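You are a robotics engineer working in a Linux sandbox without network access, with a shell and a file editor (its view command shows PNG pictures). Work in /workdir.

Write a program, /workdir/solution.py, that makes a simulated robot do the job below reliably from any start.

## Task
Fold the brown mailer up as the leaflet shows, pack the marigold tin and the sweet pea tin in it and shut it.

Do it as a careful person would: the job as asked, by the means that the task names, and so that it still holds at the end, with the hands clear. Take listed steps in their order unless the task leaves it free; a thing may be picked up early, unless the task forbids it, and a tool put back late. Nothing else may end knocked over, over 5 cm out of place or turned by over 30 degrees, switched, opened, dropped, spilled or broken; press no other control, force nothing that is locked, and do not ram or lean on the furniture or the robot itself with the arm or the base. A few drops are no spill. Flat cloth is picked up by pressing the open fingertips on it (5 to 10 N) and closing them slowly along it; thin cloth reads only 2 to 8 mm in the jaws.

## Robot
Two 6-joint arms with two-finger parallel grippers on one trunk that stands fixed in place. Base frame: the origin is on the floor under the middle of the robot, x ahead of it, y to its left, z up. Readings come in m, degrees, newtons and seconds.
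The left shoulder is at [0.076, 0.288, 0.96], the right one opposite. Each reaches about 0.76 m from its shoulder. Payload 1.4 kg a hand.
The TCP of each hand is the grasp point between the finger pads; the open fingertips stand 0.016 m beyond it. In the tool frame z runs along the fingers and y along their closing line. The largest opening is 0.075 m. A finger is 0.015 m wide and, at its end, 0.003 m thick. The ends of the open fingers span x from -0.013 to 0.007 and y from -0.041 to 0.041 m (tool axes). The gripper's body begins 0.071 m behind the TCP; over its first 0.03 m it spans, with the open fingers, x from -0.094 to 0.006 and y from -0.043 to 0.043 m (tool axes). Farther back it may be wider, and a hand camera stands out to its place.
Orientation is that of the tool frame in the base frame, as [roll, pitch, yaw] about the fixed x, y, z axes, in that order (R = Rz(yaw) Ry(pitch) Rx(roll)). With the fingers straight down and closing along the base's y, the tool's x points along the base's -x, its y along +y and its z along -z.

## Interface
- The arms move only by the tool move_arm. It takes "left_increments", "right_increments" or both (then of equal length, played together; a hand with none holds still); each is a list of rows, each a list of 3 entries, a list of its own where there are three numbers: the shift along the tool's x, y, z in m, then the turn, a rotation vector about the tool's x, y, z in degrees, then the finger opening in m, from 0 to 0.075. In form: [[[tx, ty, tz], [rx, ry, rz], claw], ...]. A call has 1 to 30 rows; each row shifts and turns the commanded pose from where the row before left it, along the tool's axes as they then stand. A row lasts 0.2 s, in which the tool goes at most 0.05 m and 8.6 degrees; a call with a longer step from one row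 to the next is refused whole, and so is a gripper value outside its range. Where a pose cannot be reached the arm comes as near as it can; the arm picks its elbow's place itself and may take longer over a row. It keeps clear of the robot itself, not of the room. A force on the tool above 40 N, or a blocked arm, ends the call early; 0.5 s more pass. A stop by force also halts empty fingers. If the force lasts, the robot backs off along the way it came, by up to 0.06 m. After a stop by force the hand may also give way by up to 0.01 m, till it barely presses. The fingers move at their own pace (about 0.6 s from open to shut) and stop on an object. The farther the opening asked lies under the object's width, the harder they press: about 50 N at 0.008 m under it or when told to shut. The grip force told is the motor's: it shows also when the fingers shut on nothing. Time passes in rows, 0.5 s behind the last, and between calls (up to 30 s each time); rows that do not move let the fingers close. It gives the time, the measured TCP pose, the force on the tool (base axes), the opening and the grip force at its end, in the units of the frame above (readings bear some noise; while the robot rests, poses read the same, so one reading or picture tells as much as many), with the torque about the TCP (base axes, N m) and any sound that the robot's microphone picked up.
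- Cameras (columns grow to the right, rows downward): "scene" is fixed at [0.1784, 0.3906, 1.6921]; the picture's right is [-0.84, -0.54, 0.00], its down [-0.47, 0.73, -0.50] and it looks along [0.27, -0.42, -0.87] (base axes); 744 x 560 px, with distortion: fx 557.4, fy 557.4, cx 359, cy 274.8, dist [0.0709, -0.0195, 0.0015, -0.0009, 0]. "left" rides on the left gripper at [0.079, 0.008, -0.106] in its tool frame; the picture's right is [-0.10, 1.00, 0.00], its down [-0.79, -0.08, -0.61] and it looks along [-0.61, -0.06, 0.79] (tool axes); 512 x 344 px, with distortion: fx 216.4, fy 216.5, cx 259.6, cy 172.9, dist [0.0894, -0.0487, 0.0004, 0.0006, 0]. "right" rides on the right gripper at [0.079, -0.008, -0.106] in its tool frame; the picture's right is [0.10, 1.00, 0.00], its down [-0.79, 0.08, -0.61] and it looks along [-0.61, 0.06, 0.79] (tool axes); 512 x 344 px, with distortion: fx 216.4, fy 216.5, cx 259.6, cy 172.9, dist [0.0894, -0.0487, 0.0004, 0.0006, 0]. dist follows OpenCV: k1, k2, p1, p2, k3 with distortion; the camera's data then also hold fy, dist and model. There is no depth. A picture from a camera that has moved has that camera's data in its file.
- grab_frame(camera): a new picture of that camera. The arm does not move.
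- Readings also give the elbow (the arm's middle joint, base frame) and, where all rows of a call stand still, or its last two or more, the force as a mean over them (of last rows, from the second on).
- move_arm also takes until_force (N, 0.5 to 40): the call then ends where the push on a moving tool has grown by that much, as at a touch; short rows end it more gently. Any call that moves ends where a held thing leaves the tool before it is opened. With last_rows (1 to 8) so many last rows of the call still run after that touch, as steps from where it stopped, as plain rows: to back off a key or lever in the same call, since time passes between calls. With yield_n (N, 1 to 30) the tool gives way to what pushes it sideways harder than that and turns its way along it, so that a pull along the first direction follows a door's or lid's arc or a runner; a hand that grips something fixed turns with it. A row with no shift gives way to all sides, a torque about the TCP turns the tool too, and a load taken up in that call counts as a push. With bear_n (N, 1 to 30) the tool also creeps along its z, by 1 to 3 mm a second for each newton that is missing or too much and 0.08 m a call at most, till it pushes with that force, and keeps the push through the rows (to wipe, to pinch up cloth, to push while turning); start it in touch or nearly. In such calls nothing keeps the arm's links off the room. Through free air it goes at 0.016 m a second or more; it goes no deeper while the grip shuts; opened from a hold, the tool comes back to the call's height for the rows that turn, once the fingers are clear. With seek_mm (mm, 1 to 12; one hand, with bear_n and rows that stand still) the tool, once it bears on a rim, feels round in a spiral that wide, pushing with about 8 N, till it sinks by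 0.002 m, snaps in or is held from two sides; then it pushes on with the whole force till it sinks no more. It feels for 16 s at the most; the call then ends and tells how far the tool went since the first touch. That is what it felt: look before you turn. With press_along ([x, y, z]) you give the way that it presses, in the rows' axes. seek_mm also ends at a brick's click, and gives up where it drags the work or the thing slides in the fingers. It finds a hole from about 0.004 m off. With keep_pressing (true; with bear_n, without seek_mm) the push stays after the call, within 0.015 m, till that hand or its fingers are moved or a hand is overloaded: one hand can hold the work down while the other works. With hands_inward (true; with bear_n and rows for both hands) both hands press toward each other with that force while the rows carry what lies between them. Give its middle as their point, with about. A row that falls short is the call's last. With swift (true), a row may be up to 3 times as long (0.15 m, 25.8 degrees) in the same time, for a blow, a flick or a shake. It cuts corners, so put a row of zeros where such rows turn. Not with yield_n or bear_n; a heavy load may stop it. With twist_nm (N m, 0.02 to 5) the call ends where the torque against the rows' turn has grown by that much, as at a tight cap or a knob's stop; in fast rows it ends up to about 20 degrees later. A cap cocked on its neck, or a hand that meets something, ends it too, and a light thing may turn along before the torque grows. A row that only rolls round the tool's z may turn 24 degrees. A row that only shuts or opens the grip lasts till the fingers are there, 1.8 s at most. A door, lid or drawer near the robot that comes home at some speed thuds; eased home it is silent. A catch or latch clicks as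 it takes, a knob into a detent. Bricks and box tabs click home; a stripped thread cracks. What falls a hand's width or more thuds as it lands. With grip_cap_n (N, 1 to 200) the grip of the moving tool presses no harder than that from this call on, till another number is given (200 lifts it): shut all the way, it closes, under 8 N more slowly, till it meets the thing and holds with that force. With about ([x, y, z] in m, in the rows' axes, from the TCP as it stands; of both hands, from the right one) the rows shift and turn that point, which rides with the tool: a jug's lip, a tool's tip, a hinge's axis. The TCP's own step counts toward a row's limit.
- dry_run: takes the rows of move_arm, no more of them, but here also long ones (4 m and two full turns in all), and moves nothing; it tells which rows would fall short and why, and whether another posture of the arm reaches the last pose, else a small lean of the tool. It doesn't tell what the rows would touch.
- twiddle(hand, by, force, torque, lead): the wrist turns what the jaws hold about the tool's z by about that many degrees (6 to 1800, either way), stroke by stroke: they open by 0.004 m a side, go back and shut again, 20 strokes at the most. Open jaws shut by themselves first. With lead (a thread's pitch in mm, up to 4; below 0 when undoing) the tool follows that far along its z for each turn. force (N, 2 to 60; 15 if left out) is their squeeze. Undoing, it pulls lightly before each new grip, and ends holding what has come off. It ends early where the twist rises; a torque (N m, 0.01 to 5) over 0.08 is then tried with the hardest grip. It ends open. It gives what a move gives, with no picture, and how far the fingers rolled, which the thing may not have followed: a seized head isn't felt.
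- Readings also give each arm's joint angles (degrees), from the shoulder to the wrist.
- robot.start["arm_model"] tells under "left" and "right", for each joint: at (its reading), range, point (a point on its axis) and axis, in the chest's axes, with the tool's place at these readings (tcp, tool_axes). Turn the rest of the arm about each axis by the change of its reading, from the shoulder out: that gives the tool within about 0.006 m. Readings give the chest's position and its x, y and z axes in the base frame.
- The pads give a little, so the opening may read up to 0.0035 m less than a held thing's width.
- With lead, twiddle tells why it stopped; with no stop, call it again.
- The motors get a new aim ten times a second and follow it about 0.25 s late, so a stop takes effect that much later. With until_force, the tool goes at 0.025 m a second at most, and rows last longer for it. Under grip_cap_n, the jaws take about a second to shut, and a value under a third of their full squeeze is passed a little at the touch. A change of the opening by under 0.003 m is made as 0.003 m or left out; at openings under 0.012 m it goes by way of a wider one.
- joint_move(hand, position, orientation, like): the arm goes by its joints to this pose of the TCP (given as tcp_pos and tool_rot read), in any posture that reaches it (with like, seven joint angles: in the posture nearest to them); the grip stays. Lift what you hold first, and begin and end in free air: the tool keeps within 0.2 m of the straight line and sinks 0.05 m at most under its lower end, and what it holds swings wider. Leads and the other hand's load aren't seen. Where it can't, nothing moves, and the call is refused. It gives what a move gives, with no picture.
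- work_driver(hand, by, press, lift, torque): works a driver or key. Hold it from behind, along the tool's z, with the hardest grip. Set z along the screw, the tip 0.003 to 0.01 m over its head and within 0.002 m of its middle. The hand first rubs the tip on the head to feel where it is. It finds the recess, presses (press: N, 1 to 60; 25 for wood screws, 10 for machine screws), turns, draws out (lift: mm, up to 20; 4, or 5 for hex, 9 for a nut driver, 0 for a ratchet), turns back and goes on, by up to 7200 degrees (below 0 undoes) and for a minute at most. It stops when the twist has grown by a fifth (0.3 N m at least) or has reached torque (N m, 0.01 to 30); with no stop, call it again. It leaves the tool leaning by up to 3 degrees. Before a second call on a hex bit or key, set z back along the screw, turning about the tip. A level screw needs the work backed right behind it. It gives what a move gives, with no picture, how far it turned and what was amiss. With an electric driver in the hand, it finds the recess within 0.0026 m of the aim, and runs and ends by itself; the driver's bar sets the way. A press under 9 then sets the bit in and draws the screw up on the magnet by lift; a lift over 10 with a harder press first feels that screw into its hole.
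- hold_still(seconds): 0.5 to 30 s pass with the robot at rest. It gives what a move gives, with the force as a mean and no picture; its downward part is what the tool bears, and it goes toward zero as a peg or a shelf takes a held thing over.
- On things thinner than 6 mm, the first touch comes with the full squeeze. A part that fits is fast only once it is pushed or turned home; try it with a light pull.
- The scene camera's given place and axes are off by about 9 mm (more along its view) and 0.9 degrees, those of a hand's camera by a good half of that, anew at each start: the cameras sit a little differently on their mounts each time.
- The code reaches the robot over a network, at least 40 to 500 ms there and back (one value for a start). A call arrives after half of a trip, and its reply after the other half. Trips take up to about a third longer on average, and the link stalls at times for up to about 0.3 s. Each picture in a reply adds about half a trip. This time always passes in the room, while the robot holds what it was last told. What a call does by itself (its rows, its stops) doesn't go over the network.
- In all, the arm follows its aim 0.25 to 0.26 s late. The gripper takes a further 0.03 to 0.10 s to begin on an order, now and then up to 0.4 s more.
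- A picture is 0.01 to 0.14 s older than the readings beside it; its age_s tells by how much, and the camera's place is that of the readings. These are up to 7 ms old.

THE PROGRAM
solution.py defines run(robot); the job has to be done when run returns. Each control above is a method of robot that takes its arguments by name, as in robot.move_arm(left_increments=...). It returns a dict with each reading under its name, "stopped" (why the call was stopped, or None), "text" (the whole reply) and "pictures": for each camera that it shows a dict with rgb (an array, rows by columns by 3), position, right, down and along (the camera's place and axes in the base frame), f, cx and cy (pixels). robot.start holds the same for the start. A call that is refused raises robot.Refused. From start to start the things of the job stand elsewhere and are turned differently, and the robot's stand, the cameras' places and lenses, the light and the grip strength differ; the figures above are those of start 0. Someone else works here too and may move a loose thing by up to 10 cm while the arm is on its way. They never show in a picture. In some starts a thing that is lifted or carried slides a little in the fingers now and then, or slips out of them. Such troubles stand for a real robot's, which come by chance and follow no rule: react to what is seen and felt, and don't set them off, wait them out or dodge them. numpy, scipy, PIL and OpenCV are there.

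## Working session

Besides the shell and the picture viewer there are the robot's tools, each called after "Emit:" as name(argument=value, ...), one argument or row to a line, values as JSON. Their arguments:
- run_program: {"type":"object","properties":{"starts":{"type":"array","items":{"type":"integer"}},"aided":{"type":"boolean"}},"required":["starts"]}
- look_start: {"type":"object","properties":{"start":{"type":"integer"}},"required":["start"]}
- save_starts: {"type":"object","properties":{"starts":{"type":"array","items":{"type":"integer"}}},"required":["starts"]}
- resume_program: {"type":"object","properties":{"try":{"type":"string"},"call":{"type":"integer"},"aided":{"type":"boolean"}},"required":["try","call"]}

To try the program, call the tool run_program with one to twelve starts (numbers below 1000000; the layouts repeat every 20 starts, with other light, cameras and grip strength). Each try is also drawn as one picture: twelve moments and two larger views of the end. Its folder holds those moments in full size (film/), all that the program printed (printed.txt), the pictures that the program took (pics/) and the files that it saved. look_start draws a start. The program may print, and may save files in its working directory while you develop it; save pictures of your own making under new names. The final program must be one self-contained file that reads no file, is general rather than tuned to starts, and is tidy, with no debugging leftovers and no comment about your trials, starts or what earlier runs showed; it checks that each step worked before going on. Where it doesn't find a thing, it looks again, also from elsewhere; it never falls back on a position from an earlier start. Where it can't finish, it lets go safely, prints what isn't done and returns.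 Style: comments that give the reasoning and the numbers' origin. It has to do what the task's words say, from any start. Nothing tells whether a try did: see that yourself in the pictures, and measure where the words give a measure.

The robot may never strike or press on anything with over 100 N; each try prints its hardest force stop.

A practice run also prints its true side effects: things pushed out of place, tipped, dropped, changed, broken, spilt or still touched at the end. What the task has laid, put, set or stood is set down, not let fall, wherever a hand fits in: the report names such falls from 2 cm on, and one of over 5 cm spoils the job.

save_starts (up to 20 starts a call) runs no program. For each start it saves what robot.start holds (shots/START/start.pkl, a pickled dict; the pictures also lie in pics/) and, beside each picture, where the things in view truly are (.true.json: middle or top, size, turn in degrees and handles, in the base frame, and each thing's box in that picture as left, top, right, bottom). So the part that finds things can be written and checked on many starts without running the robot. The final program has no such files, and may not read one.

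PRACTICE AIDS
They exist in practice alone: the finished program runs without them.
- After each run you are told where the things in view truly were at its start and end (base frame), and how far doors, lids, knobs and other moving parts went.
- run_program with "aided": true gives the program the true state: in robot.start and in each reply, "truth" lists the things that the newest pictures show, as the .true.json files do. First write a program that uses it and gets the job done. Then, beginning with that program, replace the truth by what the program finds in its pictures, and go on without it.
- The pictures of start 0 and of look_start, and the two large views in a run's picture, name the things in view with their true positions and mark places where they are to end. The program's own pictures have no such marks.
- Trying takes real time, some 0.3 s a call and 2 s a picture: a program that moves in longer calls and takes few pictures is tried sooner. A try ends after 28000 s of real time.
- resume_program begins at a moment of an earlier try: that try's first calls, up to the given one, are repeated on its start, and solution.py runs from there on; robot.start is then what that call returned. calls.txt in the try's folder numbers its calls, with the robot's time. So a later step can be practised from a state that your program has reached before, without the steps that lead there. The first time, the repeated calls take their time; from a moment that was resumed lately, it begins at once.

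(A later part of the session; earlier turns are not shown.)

View /tmp/a.png

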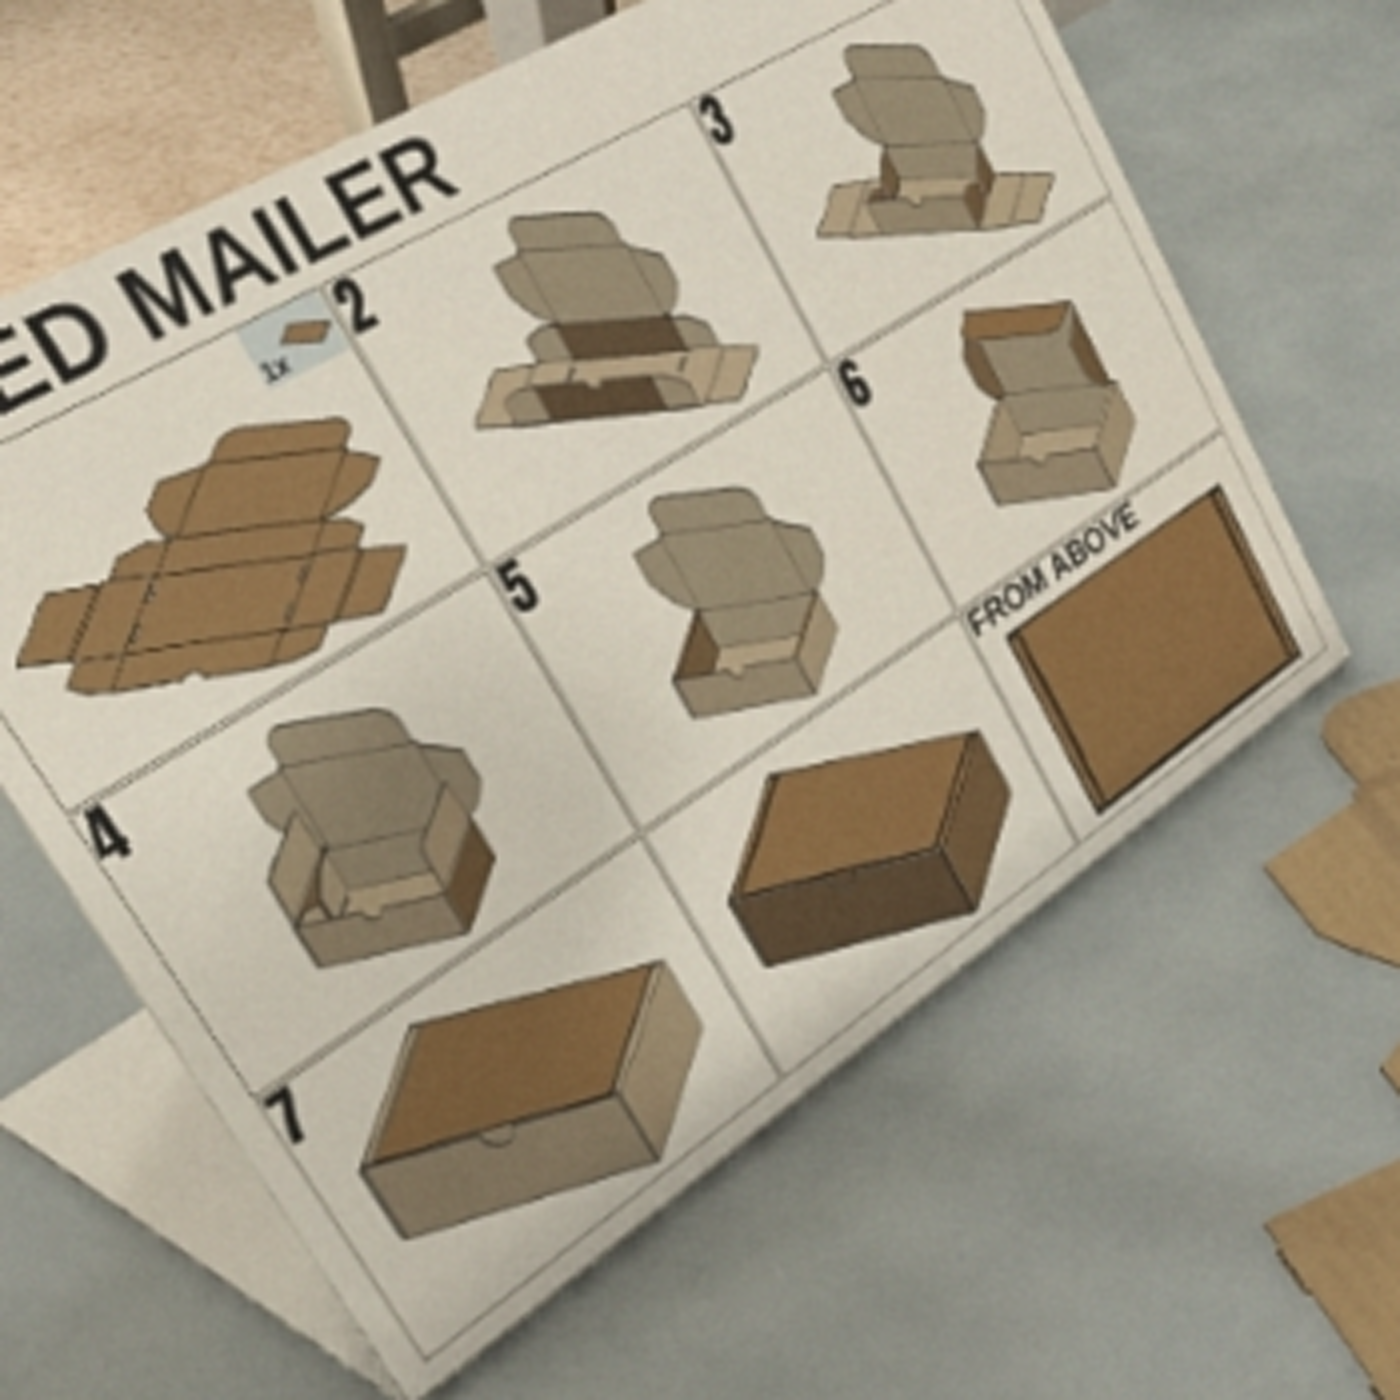

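```bash
cd /workdir; which gcc g++ cc; python3 -V; pip list 2>/dev/null | head -30; cat > solution.py <<'E'
import numpy as np, time
from scipy.spatial.transform import Rotation as Rot
def show(r,tag):
    print(tag, r['t'], r['left_tcp_pos'], r['left_tool_rot'], r['left_wrist_force'], r['stopped'], list(r.get('pictures',{})))
def run(robot):
    print([a for a in dir(robot) if not a.startswith('_')])
    r=robot.move_arm(left_increments=[[[0,0,0.02],[0,0,0],0.075]]*3)
    print(r['text']); print(r.keys()); show(r,'down60')
    print(r['truth'])
    for i in range(3):
        r=robot.move_arm(left_increments=[[[0,0,0],[0,0,0],0.075]]); show(r,'zero')
    for i in range(6):
        r=robot.move_arm(left_increments=[[[0.002,0,0],[0,0,0],0.075]]); show(r,'x2')
    for i in range(6):
        r=robot.move_arm(left_increments=[[[0,0,-0.002],[0,0,0],0.075]]); show(r,'up2')
    r=robot.dry_run(left_increments=[[[0,0,0.1],[0,80,0],0.075]]); print(r)
    r=robot.grab_frame(camera='left'); print(r['text'], r.keys())
    r=robot.hold_still(seconds=1); print(r['text'], r.keys())
E
```

```text
Python 3.13.15which: no gcc in (/usr/local/sbin:/usr/local/bin:/usr/sbin:/usr/bin:/sbin:/bin)
which: no g++ in (/usr/local/sbin:/usr/local/bin:/usr/sbin:/usr/bin:/sbin:/bin)
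which: no cc in (/usr/local/sbin:/usr/local/bin:/usr/sbin:/usr/bin:/sbin:/bin)
```

Emit:
run_program(
  starts=[5],
  aided=true,
)

```text
start 5: the program ran to its end; ended at 14 s after 19 calls; force stops 0; side effects: none; picture: runs/002_start5/film.png
truly, at the start (base frame, m): brown mailer middle [0.336, 0.158, 0.741], turned -87.0 degrees; marigold tin middle [0.469, -0.187, 0.764], turned 33.0 degrees; brown mailer inside top [0.34, 0.158, 0.742], turned -87.0 degrees; sweet pea tin middle [0.414, -0.113, 0.764], turned 41.0 degrees; brown mailer front wall middle [0.257, 0.153, 0.741], turned to 0.0 degrees (shut 90.0, open 0.0); brown mailer left front ear middle [0.252, 0.26, 0.741], turned to -0.0 degrees (shut 90.0, open 0.0); brown mailer left outer wall middle [0.329, 0.269, 0.741], turned to -0.0 degrees (shut 90.0, open 0.0); brown mailer left wall top middle [0.328, 0.298, 0.741], turned to 0.0 degrees (shut 90.0, open 0.0); brown mailer back wall middle [0.415, 0.162, 0.741], turned to -0.0 degrees (shut 90.0, open 0.0); brown mailer right front ear middle [0.264, 0.047, 0.741], turned to -0.0 degrees (shut 90.0, open 0.0); brown mailer left inner wall middle [0.326, 0.325, 0.741], turned to 0.0 degrees (shut 90.0, open 0.0); brown mailer left back ear middle [0.408, 0.269, 0.741], turned to 0.0 degrees (shut 90.0, open 0.0); brown mailer right outer wall middle [0.342, 0.046, 0.741], turned to -0.0 degrees (shut 90.0, open 0.0); brown mailer right wall top middle [0.344, 0.018, 0.741], turned to 0.0 degrees (shut 90.0, open 0.0); brown mailer right back ear middle [0.42, 0.056, 0.741], turned to 0.0 degrees (shut 90.0, open 0.0); brown mailer right inner wall middle [0.346, -0.01, 0.741], turned to 0.0 degrees (shut 90.0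, open 0.0)
truly, at the end (base frame, m): brown mailer middle [0.336, 0.158, 0.741], turned -87.0 degrees; marigold tin middle [0.469, -0.187, 0.764], turned 33.0 degrees; brown mailer inside top [0.34, 0.158, 0.742], turned -87.0 degrees; sweet pea tin middle [0.414, -0.113, 0.764], turned 41.0 degrees; brown mailer front wall middle [0.257, 0.153, 0.741], turned to 0.0 degrees (shut 90.0, open 0.0); brown mailer left front ear middle [0.252, 0.26, 0.741], turned to -0.0 degrees (shut 90.0, open 0.0); brown mailer left outer wall middle [0.329, 0.269, 0.741], turned to -0.0 degrees (shut 90.0, open 0.0); brown mailer left wall top middle [0.328, 0.298, 0.741], turned to 0.0 degrees (shut 90.0, open 0.0); brown mailer right front ear middle [0.264, 0.047, 0.741], turned to -0.0 degrees (shut 90.0, open 0.0); brown mailer back wall middle [0.415, 0.162, 0.741], turned to -0.0 degrees (shut 90.0, open 0.0); brown mailer left inner wall middle [0.326, 0.325, 0.741], turned to 0.0 degrees (shut 90.0, open 0.0); brown mailer right outer wall middle [0.342, 0.046, 0.741], turned to -0.0 degrees (shut 90.0, open 0.0); brown mailer left back ear middle [0.408, 0.269, 0.741], turned to 0.0 degrees (shut 90.0, open 0.0); brown mailer right wall top middle [0.344, 0.018, 0.741], turned to 0.0 degrees (shut 90.0, open 0.0); brown mailer right back ear middle [0.42, 0.056, 0.741], turned to 0.0 degrees (shut 90.0, open 0.0); brown mailer right inner wall middle [0.346, -0.01, 0.741], turned to 0.0 degrees (shut 90.0, open 0.0)
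truly, parts that move: brown mailer front wall turns from 90 (shut) to 0 (open) degrees: 0 at the start, 0 to 0 on the way, 0 at the end; brown mailer left front ear turns from 90 (shut) to 0 (open) degrees: -0 at the start, -0 to -0 on the way, -0 at the end; brown mailer left outer wall turns from 90 (shut) to 0 (open) degrees: -0 at the start, -0 to -0 on the way, -0 at the end; brown mailer left wall top turns from 90 (shut) to 0 (open) degrees: 0 at the start, 0 to 0 on the way, 0 at the end; brown mailer back wall turns from 90 (shut) to 0 (open) degrees: -0 at the start, -0 to -0 on the way, -0 at the end; brown mailer right front ear turns from 90 (shut) to 0 (open) degrees: -0 at the start, -0 to -0 on the way, -0 at the end; brown mailer left inner wall turns from 90 (shut) to 0 (open) degrees: 0 at the start, 0 to 0 on the way, 0 at the end; brown mailer left back ear turns from 90 (shut) to 0 (open) degrees: 0 at the start, 0 to 0 on the way, 0 at the end
e': [0.326, 0.325, 0.741], 'handles': [[0.325, 0.343, 0.741]], 'moves': 'turns', 'axis': [1.0, 0.06, 0.0], 'pivot': [0.328, 0.3, 0.741], 'now': 0.0, 'shut_open': [90.0, 0.0]}, {'name': 'brown mailer right outer wall', 'centre': [0.342, 0.046, 0.741], 'moves': 'turns', 'axis': [-1.0, -0.06, 0.0], 'pivot': [0.341, 0.072, 0.741], 'now': -0.0, 'shut_open': [90.0, 0.0]}, {'name': 'brown mailer left back ear', 'centre': [0.408, 0.269, 0.741], 'handles': [[0.403, 0.287, 0.741]], 'moves': 'turns', 'axis': [1.0, 0.06, 0.0], 'pivot': [0.411, 0.245, 0.741], 'now': 0.0, 'shut_open': [90.0, 0.0]}, {'name': 'brown mailer right wall top', 'centre': [0.344, 0.018, 0.741], 'moves': 'turns', 'axis': [-1.0, -0.06, 0.0], 'pivot': [0.344, 0.02, 0.741], 'now': 0.0, 'shut_open': [90.0, 0.0]}, {'name': 'brown mailer right back ear',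 'centre': [0.42, 0.056, 0.741], 'handles': [[0.417, 0.037, 0.741]], 'moves': 'turns', 'axis': [-1.0, -0.06, 0.0], 'pivot': [0.421, 0.079, 0.741], 'now': 0.0, 'shut_open': [90.0, 0.0]}, {'name': 'brown mailer right inner wall', 'centre': [0.346, -0.01, 0.741], 'handles': [[0.347, -0.028, 0.741]], 'moves': 'turns', 'axis': [-1.0, -0.06, 0.0], 'pivot': [0.344, 0.015, 0.741], 'now': 0.0, 'shut_open': [90.0, 0.0]}], 'pictures': {}}
taken dict_keys(['stopped', 'text', 'taken', 'truth', 'pictures'])
t: 14.4
left_tcp_pos: [0.2665, 0.1821, 0.9712]
left_tool_rot: [-179.8, -0.7, 180.0]
left_wrist_force: [0.3, 0.1, -0.8]
left_mean force: [0.16, -0.11, -1.65]
left_torque: [-0.04, -0.04, -0.02]
left_opening: 0.0751
left_grasp_force: 0.1
left_joint angles: [24.9, 1.6, 0.0, 105.2, 73.8, 89.5, 24.9]
left_elbow: [0.085, 0.2889, 1.224]
right_tcp_pos: [0.2777, -0.4446, 0.9513]
right_tool_rot: [-179.6, 0.0, 179.8]
right_wrist_force: [0.0, 0.2, 0.6]
right_mean force: [-0.17, 0.1, -0.02]
right_torque: [0.01, 0.0, -0.04]
right_opening: 0.0751
right_grasp_force: 0.1
right_joint angles: [-28.8, 6.1, 0.0, 104.7, 69.0, 90.4, -28.5]
right_elbow: [0.1019, -0.3229, 1.2229]
chest position: [-0.0, -0.0002, 0.9599]
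chest axes: [[1.0, 0.0, 0.0], [0.0, 1.0, 0.0], [0.0, 0.0, 1.0]] dict_keys(['stopped', 'text', 't', 'left_tcp_pos', 'left_tool_rot', 'left_wrist_force', 'left_mean force', 'left_torque', 'left_opening', 'left_grasp_force', 'left_joint angles', 'left_elbow', 'right_tcp_pos', 'right_tool_rot', 'right_wrist_force', 'right_mean force', 'right_torque', 'right_opening', 'right_grasp_force', 'right_joint angles', 'right_elbow', 'chest position', 'chest axes', 'truth', 'pictures'])
```

```bash
cd /workdir; ls runs/002_start5 runs/002_start5/pics | head -40; cut -c1-260 runs/002_start5/printed.txt | grep -v "^right_\|^chest" | head -60; head -5 runs/002_start5/calls.txt
```

```text
runs/002_start5:
calls.txt
film
film.png
pics
printed.txt
solution.py

runs/002_start5/pics:
000_left.json
000_left.png
000_right.json
000_right.png
000_scene.json
000_scene.png
020_left.json
020_left.png
['Refused', 'start']
t: 1.2
left_tcp_pos: [0.2786, 0.1817, 0.9626]
left_tool_rot: [-179.6, -0.3, -180.0]
left_wrist_force: [4.0, -1.6, 1.2]
left_torque: [0.01, 0.06, -0.02]
left_opening: 0.0751
left_grasp_force: 0.1
left_joint angles: [24.0, 3.7, 0.0, 104.7, 71.6, 89.5, 24.0]
left_elbow: [0.0939, 0.2849, 1.223]
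left joints allow a turn about the tool's z of: [150.0, -90.0]
dict_keys(['stopped', 'text', 't', 'left_tcp_pos', 'left_tool_rot', 'left_wrist_force', 'left_torque', 'left_opening', 'left_grasp_force', 'left_joint angles', 'left_elbow', 'right_tcp_pos', 'right_tool_rot', 'right_wrist_force', 'right_torque', 'right_opening
down60 1.2 [0.2786, 0.1817, 0.9626] [-179.6, -0.3, -180.0] [4.0, -1.6, 1.2] None []
[{'name': 'brown mailer', 'centre': [0.336, 0.158, 0.741], 'size': [0.171, 0.107, 0.002], 'yaw': -87.0, 'tilt': 0, 'foot_top_z': [0.74, 0.742]}, {'name': 'marigold tin', 'centre': [0.469, -0.187, 0.764], 'size': [0.053, 0.053, 0.026], 'yaw': 33.0, 'tilt': 0, '
zero 1.9 [0.2785, 0.1817, 0.9626] [-179.6, -0.3, -180.0] [2.7, -1.6, 1.9] None []
zero 2.7 [0.2785, 0.1817, 0.9625] [-179.6, -0.3, -180.0] [2.2, -0.2, 0.9] None []
zero 3.5 [0.2784, 0.1817, 0.9625] [-179.6, -0.3, -180.0] [2.6, -0.6, 1.5] None []
x2 4.2 [0.2773, 0.1818, 0.9617] [-179.7, -0.5, -180.0] [2.6, -1.6, 1.6] None []
x2 5.0 [0.276, 0.1819, 0.9621] [-179.7, -0.5, -180.0] [3.4, -0.4, 0.8] None []
x2 5.8 [0.2745, 0.1823, 0.9618] [-179.7, -0.5, 179.9] [4.3, -0.2, 0.6] None []
x2 6.6 [0.2724, 0.1816, 0.9619] [-179.6, -0.4, 179.9] [3.2, -1.0, 1.3] None []
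x2 7.3 [0.2703, 0.1821, 0.961] [-179.7, -0.4, 179.9] [2.8, -0.6, 0.0] None []
x2 8.1 [0.2689, 0.1811, 0.9618] [-179.6, -0.3, 179.9] [3.8, -1.8, 1.5] None []
up2 8.9 [0.2684, 0.1814, 0.9623] [-179.6, -0.4, 180.0] [-1.0, 0.7, -1.8] None []
up2 9.6 [0.2668, 0.1818, 0.9628] [-179.8, -0.7, -180.0] [0.7, 0.1, -1.4] None []
up2 10.4 [0.2657, 0.1819, 0.9645] [-179.8, -0.8, 179.9] [-0.9, 1.4, -2.4] None []
up2 11.2 [0.2662, 0.182, 0.967] [-179.8, -0.7, -180.0] [0.1, 0.1, -0.9] None []
up2 11.9 [0.267, 0.1819, 0.969] [-179.8, -0.6, -180.0] [-2.3, 0.5, -2.7] None []
up2 12.7 [0.2663, 0.1822, 0.9712] [-179.8, -0.8, -180.0] [-1.7, 0.2, -3.2] None []
{'stopped': None, 'text': 'left hand would fall short: row 1 (row 1: joint 4 at its end (1 is at the shoulder); short by 0.063 m and 51.0 degrees; no clear posture reaches the last pose from here)', 'left hand would fall short': 'row 1 (row 1: joint 4 at its e
taken dict_keys(['stopped', 'text', 'taken', 'truth', 'pictures'])
t: 14.4
left_tcp_pos: [0.2665, 0.1821, 0.9712]
left_tool_rot: [-179.8, -0.7, 180.0]
left_wrist_force: [0.3, 0.1, -0.8]
left_mean force: [0.16, -0.11, -1.65]
left_torque: [-0.04, -0.04, -0.02]
left_opening: 0.0751
left_grasp_force: 0.1
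left_joint angles: [24.9, 1.6, 0.0, 105.2, 73.8, 89.5, 24.9]
left_elbow: [0.085, 0.2889, 1.224]
1 1.2 s move_arm
2 1.9 s move_arm
3 2.7 s move_arm
4 3.5 s move_arm
5 4.2 s move_arm
```

```bash
mkdir -p /workdir/dev; cd /workdir; cat > dev/kin.py <<'E'
import numpy as np
from scipy.spatial.transform import Rotation as Rot

def rv(v):
    return Rot.from_rotvec(np.radians(v)).as_matrix()

def pose(p, R):
    T = np.eye(4); T[:3, :3] = R; T[:3, 3] = p
    return T

def inv(T):
    return pose(-T[:3, :3].T @ T[:3, 3], T[:3, :3].T)

def unit(v):
    v = np.asarray(v, float)
    return v / np.linalg.norm(v)

def rotvec(R):
    return Rot.from_matrix(R).as_rotvec()

def axis_rot(a, t):
    x, y, z = a; c = np.cos(t); s = np.sin(t); C = 1 - c
    return np.array([[c+x*x*C, x*y*C-z*s, x*z*C+y*s], [y*x*C+z*s, c+y*y*C, y*z*C-x*s], [z*x*C-y*s, z*y*C+x*s, c+z*z*C]])

J6 = [0, 1, 3, 4, 5, 6]
class Chain:
    def __init__(s, start, hand):
        m = start['arm_model'][hand]
        o = np.array(start['chest position']); A = np.array(start['chest axes']).T
        s.at = np.array(m['at'])[J6]; s.rng = np.array(m['range'])[J6]
        s.pt = np.array(m['point'])[J6] @ A.T + o
        s.ax = np.array([unit(A @ np.array(a)) for a in np.array(m['axis'])[J6]])
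        s.T0 = pose(A @ np.array(m['tcp']) + o, Rot.from_matrix(A @ np.array(m['tool_axes']).T).as_matrix())
    def fk(s, q, full=False):
        R = np.eye(3); p = np.zeros(3); P = []; W = []
        for i in range(6):
            P.append(R @ s.pt[i] + p); W.append(R @ s.ax[i])
            Ri = axis_rot(s.ax[i], np.radians(q[i] - s.at[i]))
            p = p + R @ (s.pt[i] - Ri @ s.pt[i]); R = R @ Ri
        T = pose(p, R) @ s.T0
        return (T, np.array(P), np.array(W)) if full else T
    def jac(s, q):
        T, P, W = s.fk(q, True)
        return T, np.vstack([np.cross(W, T[:3, 3] - P).T, W.T])
    def ik(s, Tg, q=None, n=60):
        q = np.array(s.at if q is None else q, float)
        w = np.array([1, 1, 1, .2, .2, .2])
        for _ in range(n):
            T, J = s.jac(q)
            e = np.r_[Tg[:3, 3] - T[:3, 3], rotvec(Tg[:3, :3] @ T[:3, :3].T)] * w
            if np.linalg.norm(e) < 1e-4: break
            J = J * w[:, None]
            d = np.degrees(np.linalg.solve(J.T @ J + 2e-5 * np.eye(6), J.T @ e))
            d *= min(1, 20 / max(abs(d).max(), 1e-9))
            q = np.clip(q + d, s.rng[:, 0], s.rng[:, 1])
        return q, np.linalg.norm(e)
    def margin(s, q):
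        return np.minimum(q - s.rng[:, 0], s.rng[:, 1] - q)
E
cat > dev/base0.py <<'E'
import pickle, cv2
LOG=[]
def meas(r,h):
    return pose(r[h+'_tcp_pos'], Rot.from_euler('xyz', r[h+'_tool_rot'], degrees=True).as_matrix())
DOWN=np.diag([-1.,1,-1])
def frame(z,x):
    z=unit(z); x=np.asarray(x,float); x=unit(x-z*(x@z)); return np.c_[x,np.cross(z,x),z]
class Bot:
    def __init__(s,robot,st=None):
        s.r=robot; st=st or robot.start; s.last=dict(st)
        s.cmd={h:meas(st,h) for h in('left','right')}
        s.op={h:min(.075,st[h+'_opening']) for h in('left','right')}
        if 'arm_model' in st: s.ch={h:Chain(st,h) for h in s.cmd}
        s.n=0
    def take(s,r):
        s.last.update(r); s.n+=1; return r
    def T(s,h): return meas(s.last,h)
    def q(s,h): return np.array(s.last[h+'_joint angles'])[J6]
    def rows(s,h,Ts,op,v=.03,w=8):
        out=[]; A=s.cmd[h]
        for B in Ts:
            d=B[:3,3]-A[:3,3]; r=rotvec(A[:3,:3].T@B[:3,:3])
            n=max(1,int(np.ceil(max(np.linalg.norm(d)/v,np.degrees(np.linalg.norm(r))/w))))
            for i in range(n):
                R=A[:3,:3]@Rot.from_rotvec(r*i/n).as_matrix()
                out.append([(R.T@d/n).tolist(),np.degrees(r/n).tolist(),op])
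            A=B
        s.cmd[h]=A.copy(); return out
    def go(s,h,Ts,op=None,v=.03,w=8,**kw):
        if isinstance(Ts,np.ndarray): Ts=[Ts]
        if op is not None: s.op[h]=op
        rows=s.rows(h,Ts,s.op[h],v,w)
        for i in range(0,len(rows),30):
            r=s.take(s.r.move_arm(**{h+'_increments':rows[i:i+30]},**kw))
            if r['stopped']: print('STOP',h,r['stopped']); break
        return r
    def settle(s,h,T,n=2):
        for _ in range(n):
            M=s.T(h); C=s.cmd[h].copy()
            C[:3,3]+=T[:3,3]-M[:3,3]; C[:3,:3]=T[:3,:3]@M[:3,:3].T@C[:3,:3]
            s.go(h,C)
    def snap(s,cam,tag=''):
        r=s.r.grab_frame(camera=cam); s.n+=1
        LOG.append(dict(cam=cam,tag=tag,pic=r['pictures'][cam],truth=r.get('truth'),state={k:v for k,v in s.last.items() if k not in('pictures','truth','text')},cmd={h:T.copy() for h,T in s.cmd.items()}))
        s.last['truth']=r.get('truth')
        return r['pictures'][cam]
    def thing(s,n):
        for t in s.last['truth']:
            if t['name']==n: return t
    def mailer(s):
        m=s.thing('brown mailer'); return pose([m['centre'][0],m['centre'][1],.74],rv([0,0,m['yaw']]))
    def angles(s):
        return ' '.join('%s=%.0f'%(''.join(w[0] for w in t['name'].split()[2:]),t['now']) for t in s.last['truth'] if 'now' in t and abs(t['now'])>.5)
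def save():
    pickle.dump(LOG,open('log.pkl','wb'))
E
cat > dev/e1.py <<'E'
def run(robot):
    b=Bot(robot); M=b.mailer(); o=M[:3,3]
    rng=np.random.default_rng(0)
    b.go('right',pose([.3,-.35,1.0],DOWN))
    for i in range(14):
        yaw=rng.uniform(-70,70); tilt=rng.uniform(-35,15); roll=rng.uniform(-20,20)
        R=rv([0,0,yaw])@rv([0,-tilt,0])@rv([roll,0,0])@DOWN
        p=o+[rng.uniform(-.02,.10),rng.uniform(-.08,.08),rng.uniform(.06,.2)]
        q,e=b.ch['left'].ik(pose(p,R))
        if e>1e-3 or b.ch['left'].margin(q).min()<3: continue
        b.go('left',pose(p,R),op=[.075,0,.04][i%3]); b.snap('left','cal'); b.snap('scene','cal')
    # the right camera looks at the left fingers
    b.go('left',pose([.33,.03,.85],DOWN),op=.03)
    b.go('right',pose([.33,-.05,.88],frame([0,.8,-.6],[0,-.6,-.8])),op=.075); b.snap('right','f')
    b.go('right',pose([.33,-.1,.88],frame([0,.3,-.95],[0,-.95,-.3])),op=.075); b.snap('right','f')
    for yaw in (0,45,90,-45):
        b.go('left',pose([.33,.0,.87],rv([0,0,yaw])@DOWN),op=.03); b.snap('right','f'); b.snap('left','f')
    save()
E
cat > mk.sh <<'E'
#!/bin/bash
cd /workdir/dev; cat "$@" > ../solution.py
E
chmod +x mk.sh; ./mk.sh kin.py base0.py e1.py
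```

```text
(no output)
```

Emit:
run_program(
  starts=[5],
  aided=true,
)

```text
start 5: the program ran to its end; ended at 38 s after 48 calls; force stops 0; side effects: none; picture: runs/003_start5/film.png
truly, at the start (base frame, m): brown mailer middle [0.336, 0.158, 0.741], turned -87.0 degrees; marigold tin middle [0.469, -0.187, 0.764], turned 33.0 degrees; brown mailer inside top [0.34, 0.158, 0.742], turned -87.0 degrees; sweet pea tin middle [0.414, -0.113, 0.764], turned 41.0 degrees; brown mailer front wall middle [0.257, 0.153, 0.741], turned to 0.0 degrees (shut 90.0, open 0.0); brown mailer left front ear middle [0.252, 0.26, 0.741], turned to -0.0 degrees (shut 90.0, open 0.0); brown mailer left outer wall middle [0.329, 0.269, 0.741], turned to -0.0 degrees (shut 90.0, open 0.0); brown mailer left wall top middle [0.328, 0.298, 0.741], turned to 0.0 degrees (shut 90.0, open 0.0); brown mailer back wall middle [0.415, 0.162, 0.741], turned to -0.0 degrees (shut 90.0, open 0.0); brown mailer right front ear middle [0.264, 0.047, 0.741], turned to -0.0 degrees (shut 90.0, open 0.0); brown mailer left inner wall middle [0.326, 0.325, 0.741], turned to 0.0 degrees (shut 90.0, open 0.0); brown mailer left back ear middle [0.408, 0.269, 0.741], turned to 0.0 degrees (shut 90.0, open 0.0); brown mailer right outer wall middle [0.342, 0.046, 0.741], turned to -0.0 degrees (shut 90.0, open 0.0); brown mailer right wall top middle [0.344, 0.018, 0.741], turned to 0.0 degrees (shut 90.0, open 0.0); brown mailer right back ear middle [0.42, 0.056, 0.741], turned to 0.0 degrees (shut 90.0, open 0.0); brown mailer right inner wall middle [0.346, -0.01, 0.741], turned to 0.0 degrees (shut 90.0, open 0.0)
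truly, at the end (base frame, m): brown mailer middle [0.336, 0.158, 0.741], turned -87.0 degrees; marigold tin middle [0.469, -0.187, 0.764], turned 33.0 degrees; brown mailer inside top [0.34, 0.158, 0.742], turned -87.0 degrees; sweet pea tin middle [0.414, -0.113, 0.764], turned 41.0 degrees; brown mailer right wall top middle [0.344, 0.018, 0.741], turned to 0.0 degrees (shut 90.0, open 0.0); brown mailer right outer wall middle [0.342, 0.046, 0.741], turned to -0.0 degrees (shut 90.0, open 0.0); brown mailer right inner wall middle [0.346, -0.01, 0.741], turned to 0.0 degrees (shut 90.0, open 0.0); brown mailer right front ear middle [0.264, 0.047, 0.741], turned to -0.0 degrees (shut 90.0, open 0.0); brown mailer right back ear middle [0.42, 0.056, 0.741], turned to 0.0 degrees (shut 90.0, open 0.0); seed tin board middle [0.442, -0.15, 0.745], turned 37.0 degrees; brown mailer front wall middle [0.257, 0.153, 0.741], turned to 0.0 degrees (shut 90.0, open 0.0); brown mailer back wall middle [0.415, 0.162, 0.741], turned to -0.0 degrees (shut 90.0, open 0.0); brown mailer right lid wing middle [0.501, 0.07, 0.741], turned to 0.0 degrees (shut 90.0, open 0.0); brown mailer lid middle [0.494, 0.167, 0.741], turned to -0.0 degrees (shut 90.0, open 0.0); brown mailer left outer wall middle [0.329, 0.269, 0.741], turned to -0.0 degrees (shut 90.0, open 0.0); brown mailer left front ear middle [0.252, 0.26, 0.741], turned to -0.0 degrees (shut 90.0, open 0.0)
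truly, parts that move: brown mailer front wall turns from 90 (shut) to 0 (open) degrees: 0 at the start, 0 to 0 on the way, 0 at the end; brown mailer left front ear turns from 90 (shut) to 0 (open) degrees: -0 at the start, -0 to -0 on the way, -0 at the end; brown mailer left outer wall turns from 90 (shut) to 0 (open) degrees: -0 at the start, -0 to -0 on the way, -0 at the end; brown mailer left wall top turns from 90 (shut) to 0 (open) degrees: 0 at the start, 0 to 0 on the way, 0 at the end; brown mailer back wall turns from 90 (shut) to 0 (open) degrees: -0 at the start, -0 to -0 on the way, -0 at the end; brown mailer right front ear turns from 90 (shut) to 0 (open) degrees: -0 at the start, -0 to -0 on the way, -0 at the end; brown mailer left inner wall turns from 90 (shut) to 0 (open) degrees: 0 at the start, 0 to 0 on the way, 0 at the end; brown mailer left back ear turns from 90 (shut) to 0 (open) degrees: 0 at the start, 0 to 0 on the way, 0 at the end
```

```bash
cd /workdir; ls runs/003_start5; cat > dev/sheet.py <<'E'
import sys,pickle,cv2,numpy as np,glob
def sheet(ims,cols=3,w=512,out='/tmp/a.png'):
    h=int(w*max(i.shape[0]/i.shape[1] for i in ims)); rows=(len(ims)+cols-1)//cols
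    S=np.zeros((rows*h,cols*w,3),np.uint8)
    for k,i in enumerate(ims):
        hh=min(h,int(w*i.shape[0]/i.shape[1])); 
        S[(k//cols)*h:(k//cols)*h+hh,(k%cols)*w:(k%cols+1)*w]=cv2.resize(i,(w,hh),interpolation=cv2.INTER_AREA if w<i.shape[1] else cv2.INTER_CUBIC)
    cv2.imwrite(out,S[:,:,::-1])
def load(run):
    d=sorted(glob.glob(f'/workdir/runs/{int(run):03d}_*'))[0] if str(run).isdigit() else run
    return pickle.load(open(d+'/log.pkl','rb'))
if __name__=='__main__':
    L=load(sys.argv[1]); sel=sys.argv[2]; cols=int(sys.argv[3]); w=int(sys.argv[4])
    idx=[i for i,l in enumerate(L) if eval(sel,dict(i=i,cam=l['cam'],tag=l['tag'],n=len(L)))]
    ims=[]
    for i in idx:
        im=L[i]['pic']['rgb'].copy()
        if len(sys.argv)>5:
            x0,y0,x1,y1=map(int,sys.argv[5].split(',')); im=im[y0:y1,x0:x1].copy()
        cv2.putText(im,f"{i} {L[i]['tag']}",(3,14),0,.45,(255,255,0),1); ims.append(im)
    sheet(ims,cols,w)
E
python3 dev/sheet.py 3 "(cam=='right') or (cam=='left' and i<6)" 3 600
```

```text
calls.txt
film
film.png
log.pkl
pics
printed.txt
solution.py
```

View /tmp/a.png

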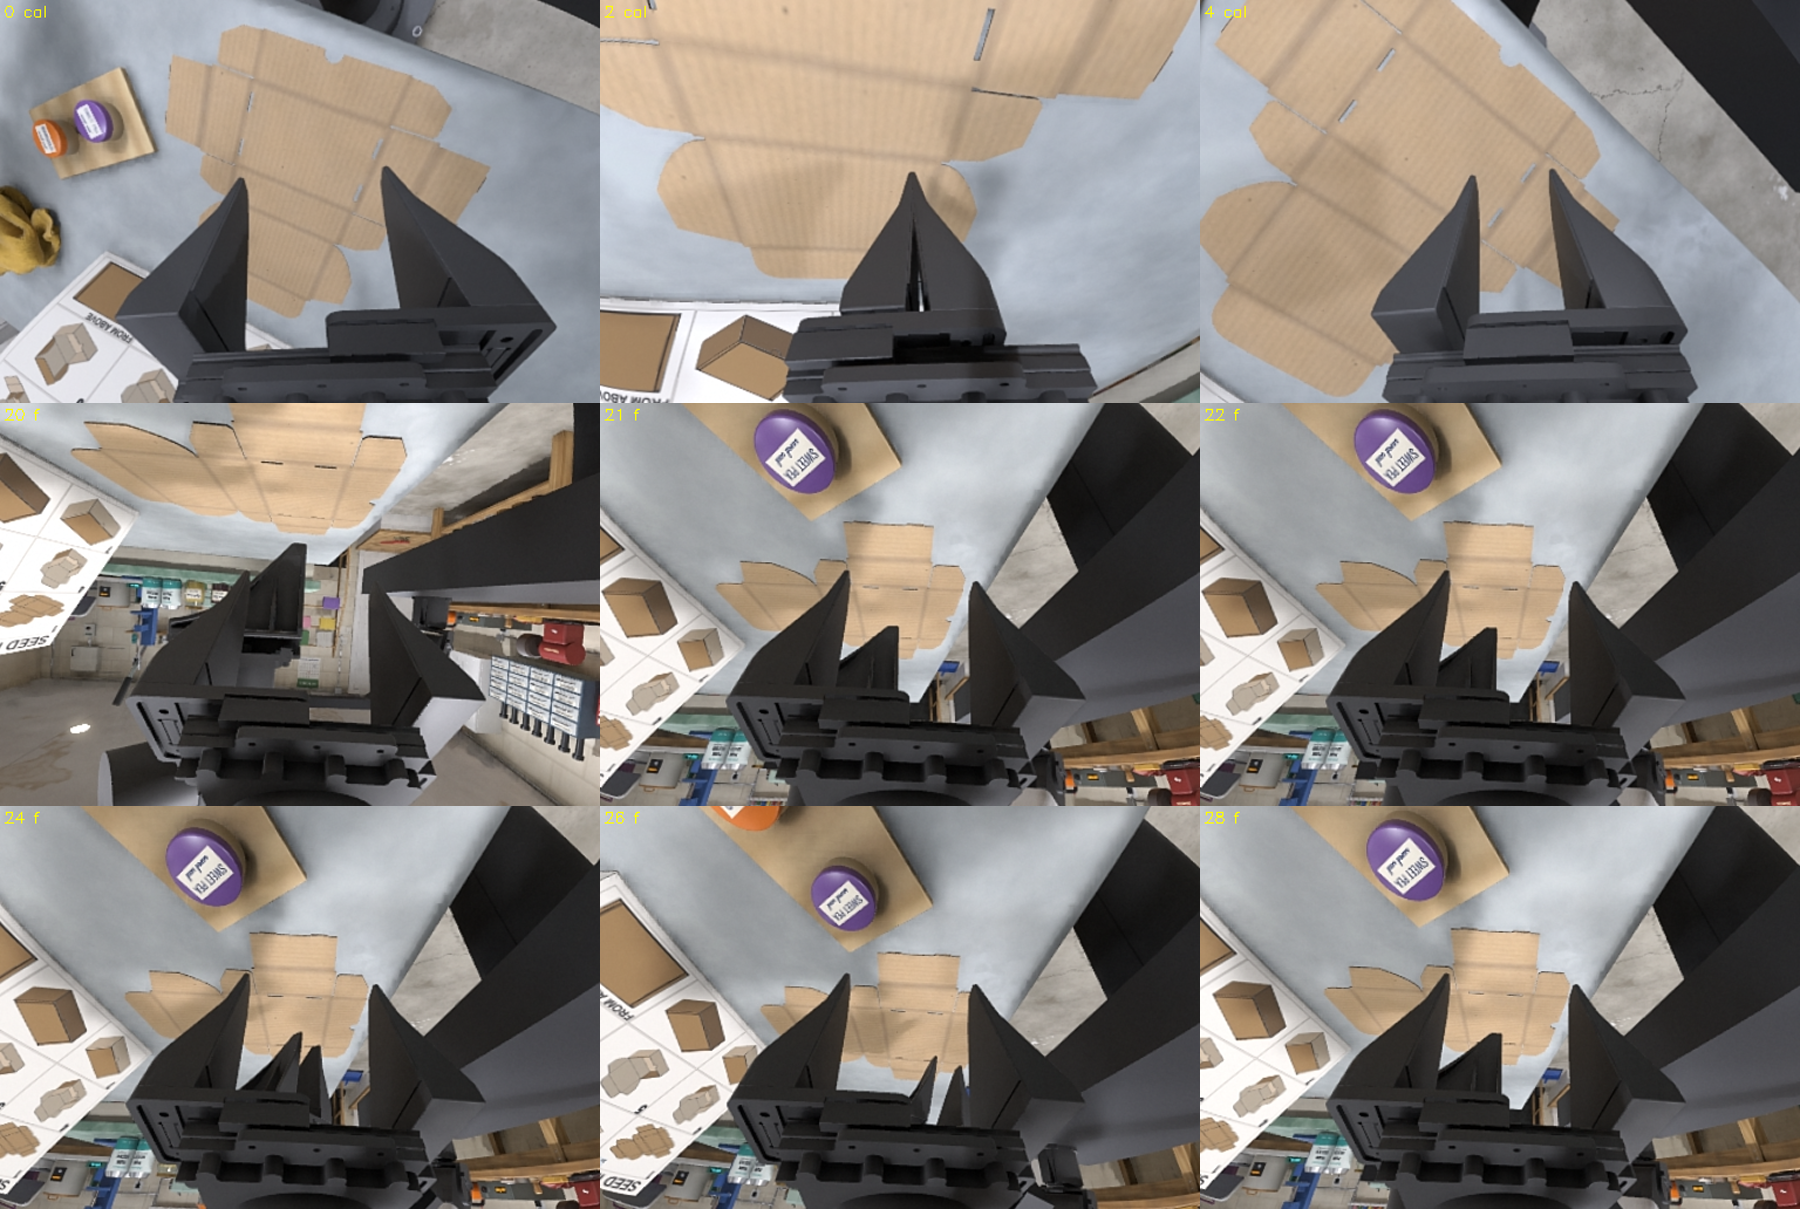

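```bash
cd /workdir/dev; cat > cam.py <<'E'
import cv2
def cam_pose(pic):
    R = np.c_[pic['right'], pic['down'], pic['along']]
    return pose(pic['position'], Rot.from_matrix(R).as_matrix())

def project(pic, C, P):
    X = (np.asarray(P, float) - C[:3, 3]) @ C[:3, :3]
    z = np.maximum(X[..., 2], 1e-3); x = X[..., 0] / z; y = X[..., 1] / z
    k1, k2, p1, p2, k3 = pic['dist']
    r2 = np.minimum(x * x + y * y, 2.2); g = 1 + r2 * (k1 + r2 * (k2 + r2 * k3))
    xd = x * g + 2 * p1 * x * y + p2 * (r2 + 2 * x * x); yd = y * g + p1 * (r2 + 2 * y * y) + 2 * p2 * x * y
    return np.stack([pic['f'] * xd + pic['cx'], pic['fy'] * yd + pic['cy']], -1)
E
cat > /tmp/t.py <<'E'
import sys; sys.path.insert(0,'/workdir/dev')
exec(open('/workdir/dev/kin.py').read()); exec(open('/workdir/dev/cam.py').read())
from sheet import *
L=load(3)
for l in L[:22]:
    if l['cam']!='scene': print(l['cam'],l['pic']['f'],l['pic']['cx'],l['pic']['cy'],l['pic']['dist'],l['pic']['model']); break
import pickle
for s in range(8):
    d=pickle.load(open(f'/workdir/shots/{s}/start.pkl','rb'))
    for c in('left','scene'):
        p=d['pictures'][c]; print(s,c,p['rgb'].shape,p['f'],p['cx'],p['cy'],p['dist'],p['model'],end=' | ')
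    print()
M=pose([.336,.158,.7416],rv([0,0,-86.7]))
u,v=np.meshgrid(np.arange(-.21,.21,.0004),np.arange(.28,-.13,-.0004))
P=np.stack([u,v,0*u],-1)@M[:3,:3].T+M[:3,3]
ims=[]
for i in (1,0):
    p=L[i]['pic']; m=project(p,cam_pose(p),P).astype(np.float32)
    im=cv2.remap(p['rgb'],m[...,0],m[...,1],cv2.INTER_CUBIC)
    for x in (-.1927,-.1427,-.0857,0,.0857,.1427,.1927): cv2.line(im,(int((x+.21)/.0004),0),(int((x+.21)/.0004),2000),(255,0,0),1)
    for y in (-.1054,-.0535,.0535,.1054,.2098): cv2.line(im,(0,int((.28-y)/.0004)),(2000,int((.28-y)/.0004)),(255,0,0),1)
    ims.append(im)
sheet(ims,2,900)
E
python3 /tmp/t.py
```

```text
left 216.4 259.6 172.9 [ 0.0894 -0.0487  0.0004  0.0006  0.    ] radial
0 left (344, 512, 3) 216.4 259.6 172.9 [ 0.0894 -0.0487  0.0004  0.0006  0.    ] radial | 0 scene (560, 744, 3) 557.4 359.0 274.8 [ 0.0709 -0.0195  0.0015 -0.0009  0.    ] radial | 
1 left (344, 512, 3) 216.4 259.6 172.9 [ 0.0894 -0.0487  0.0004  0.0006  0.    ] radial | 1 scene (560, 744, 3) 632.7 359.0 274.8 [ 0.0709 -0.0195  0.0015 -0.0009  0.    ] radial | 
2 left (344, 512, 3) 216.4 259.6 172.9 [ 0.0894 -0.0487  0.0004  0.0006  0.    ] radial | 2 scene (560, 744, 3) 761.7 359.0 274.8 [ 0.0709 -0.0195  0.0015 -0.0009  0.    ] radial | 
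3 left (344, 512, 3) 216.4 259.6 172.9 [ 0.0894 -0.0487  0.0004  0.0006  0.    ] radial | 3 scene (560, 744, 3) 761.7 359.0 274.8 [ 0.0709 -0.0195  0.0015 -0.0009  0.    ] radial | 
4 left (344, 512, 3) 216.4 259.6 172.9 [ 0.0894 -0.0487  0.0004  0.0006  0.    ] radial | 4 scene (560, 744, 3) 761.7 359.0 274.8 [ 0.0709 -0.0195  0.0015 -0.0009  0.    ] radial | 
5 left (344, 512, 3) 216.4 259.6 172.9 [ 0.0894 -0.0487  0.0004  0.0006  0.    ] radial | 5 scene (560, 744, 3) 761.7 359.0 274.8 [ 0.0709 -0.0195  0.0015 -0.0009  0.    ] radial | 
6 left (344, 512, 3) 216.4 259.6 172.9 [ 0.0894 -0.0487  0.0004  0.0006  0.    ] radial | 6 scene (560, 744, 3) 761.7 359.0 274.8 [ 0.0709 -0.0195  0.0015 -0.0009  0.    ] radial | 
7 left (344, 512, 3) 216.4 259.6 172.9 [ 0.0894 -0.0487  0.0004  0.0006  0.    ] radial | 7 scene (560, 744, 3) 595.5 359.0 274.8 [ 0.0709 -0.0195  0.0015 -0.0009  0.    ] radial | 
```

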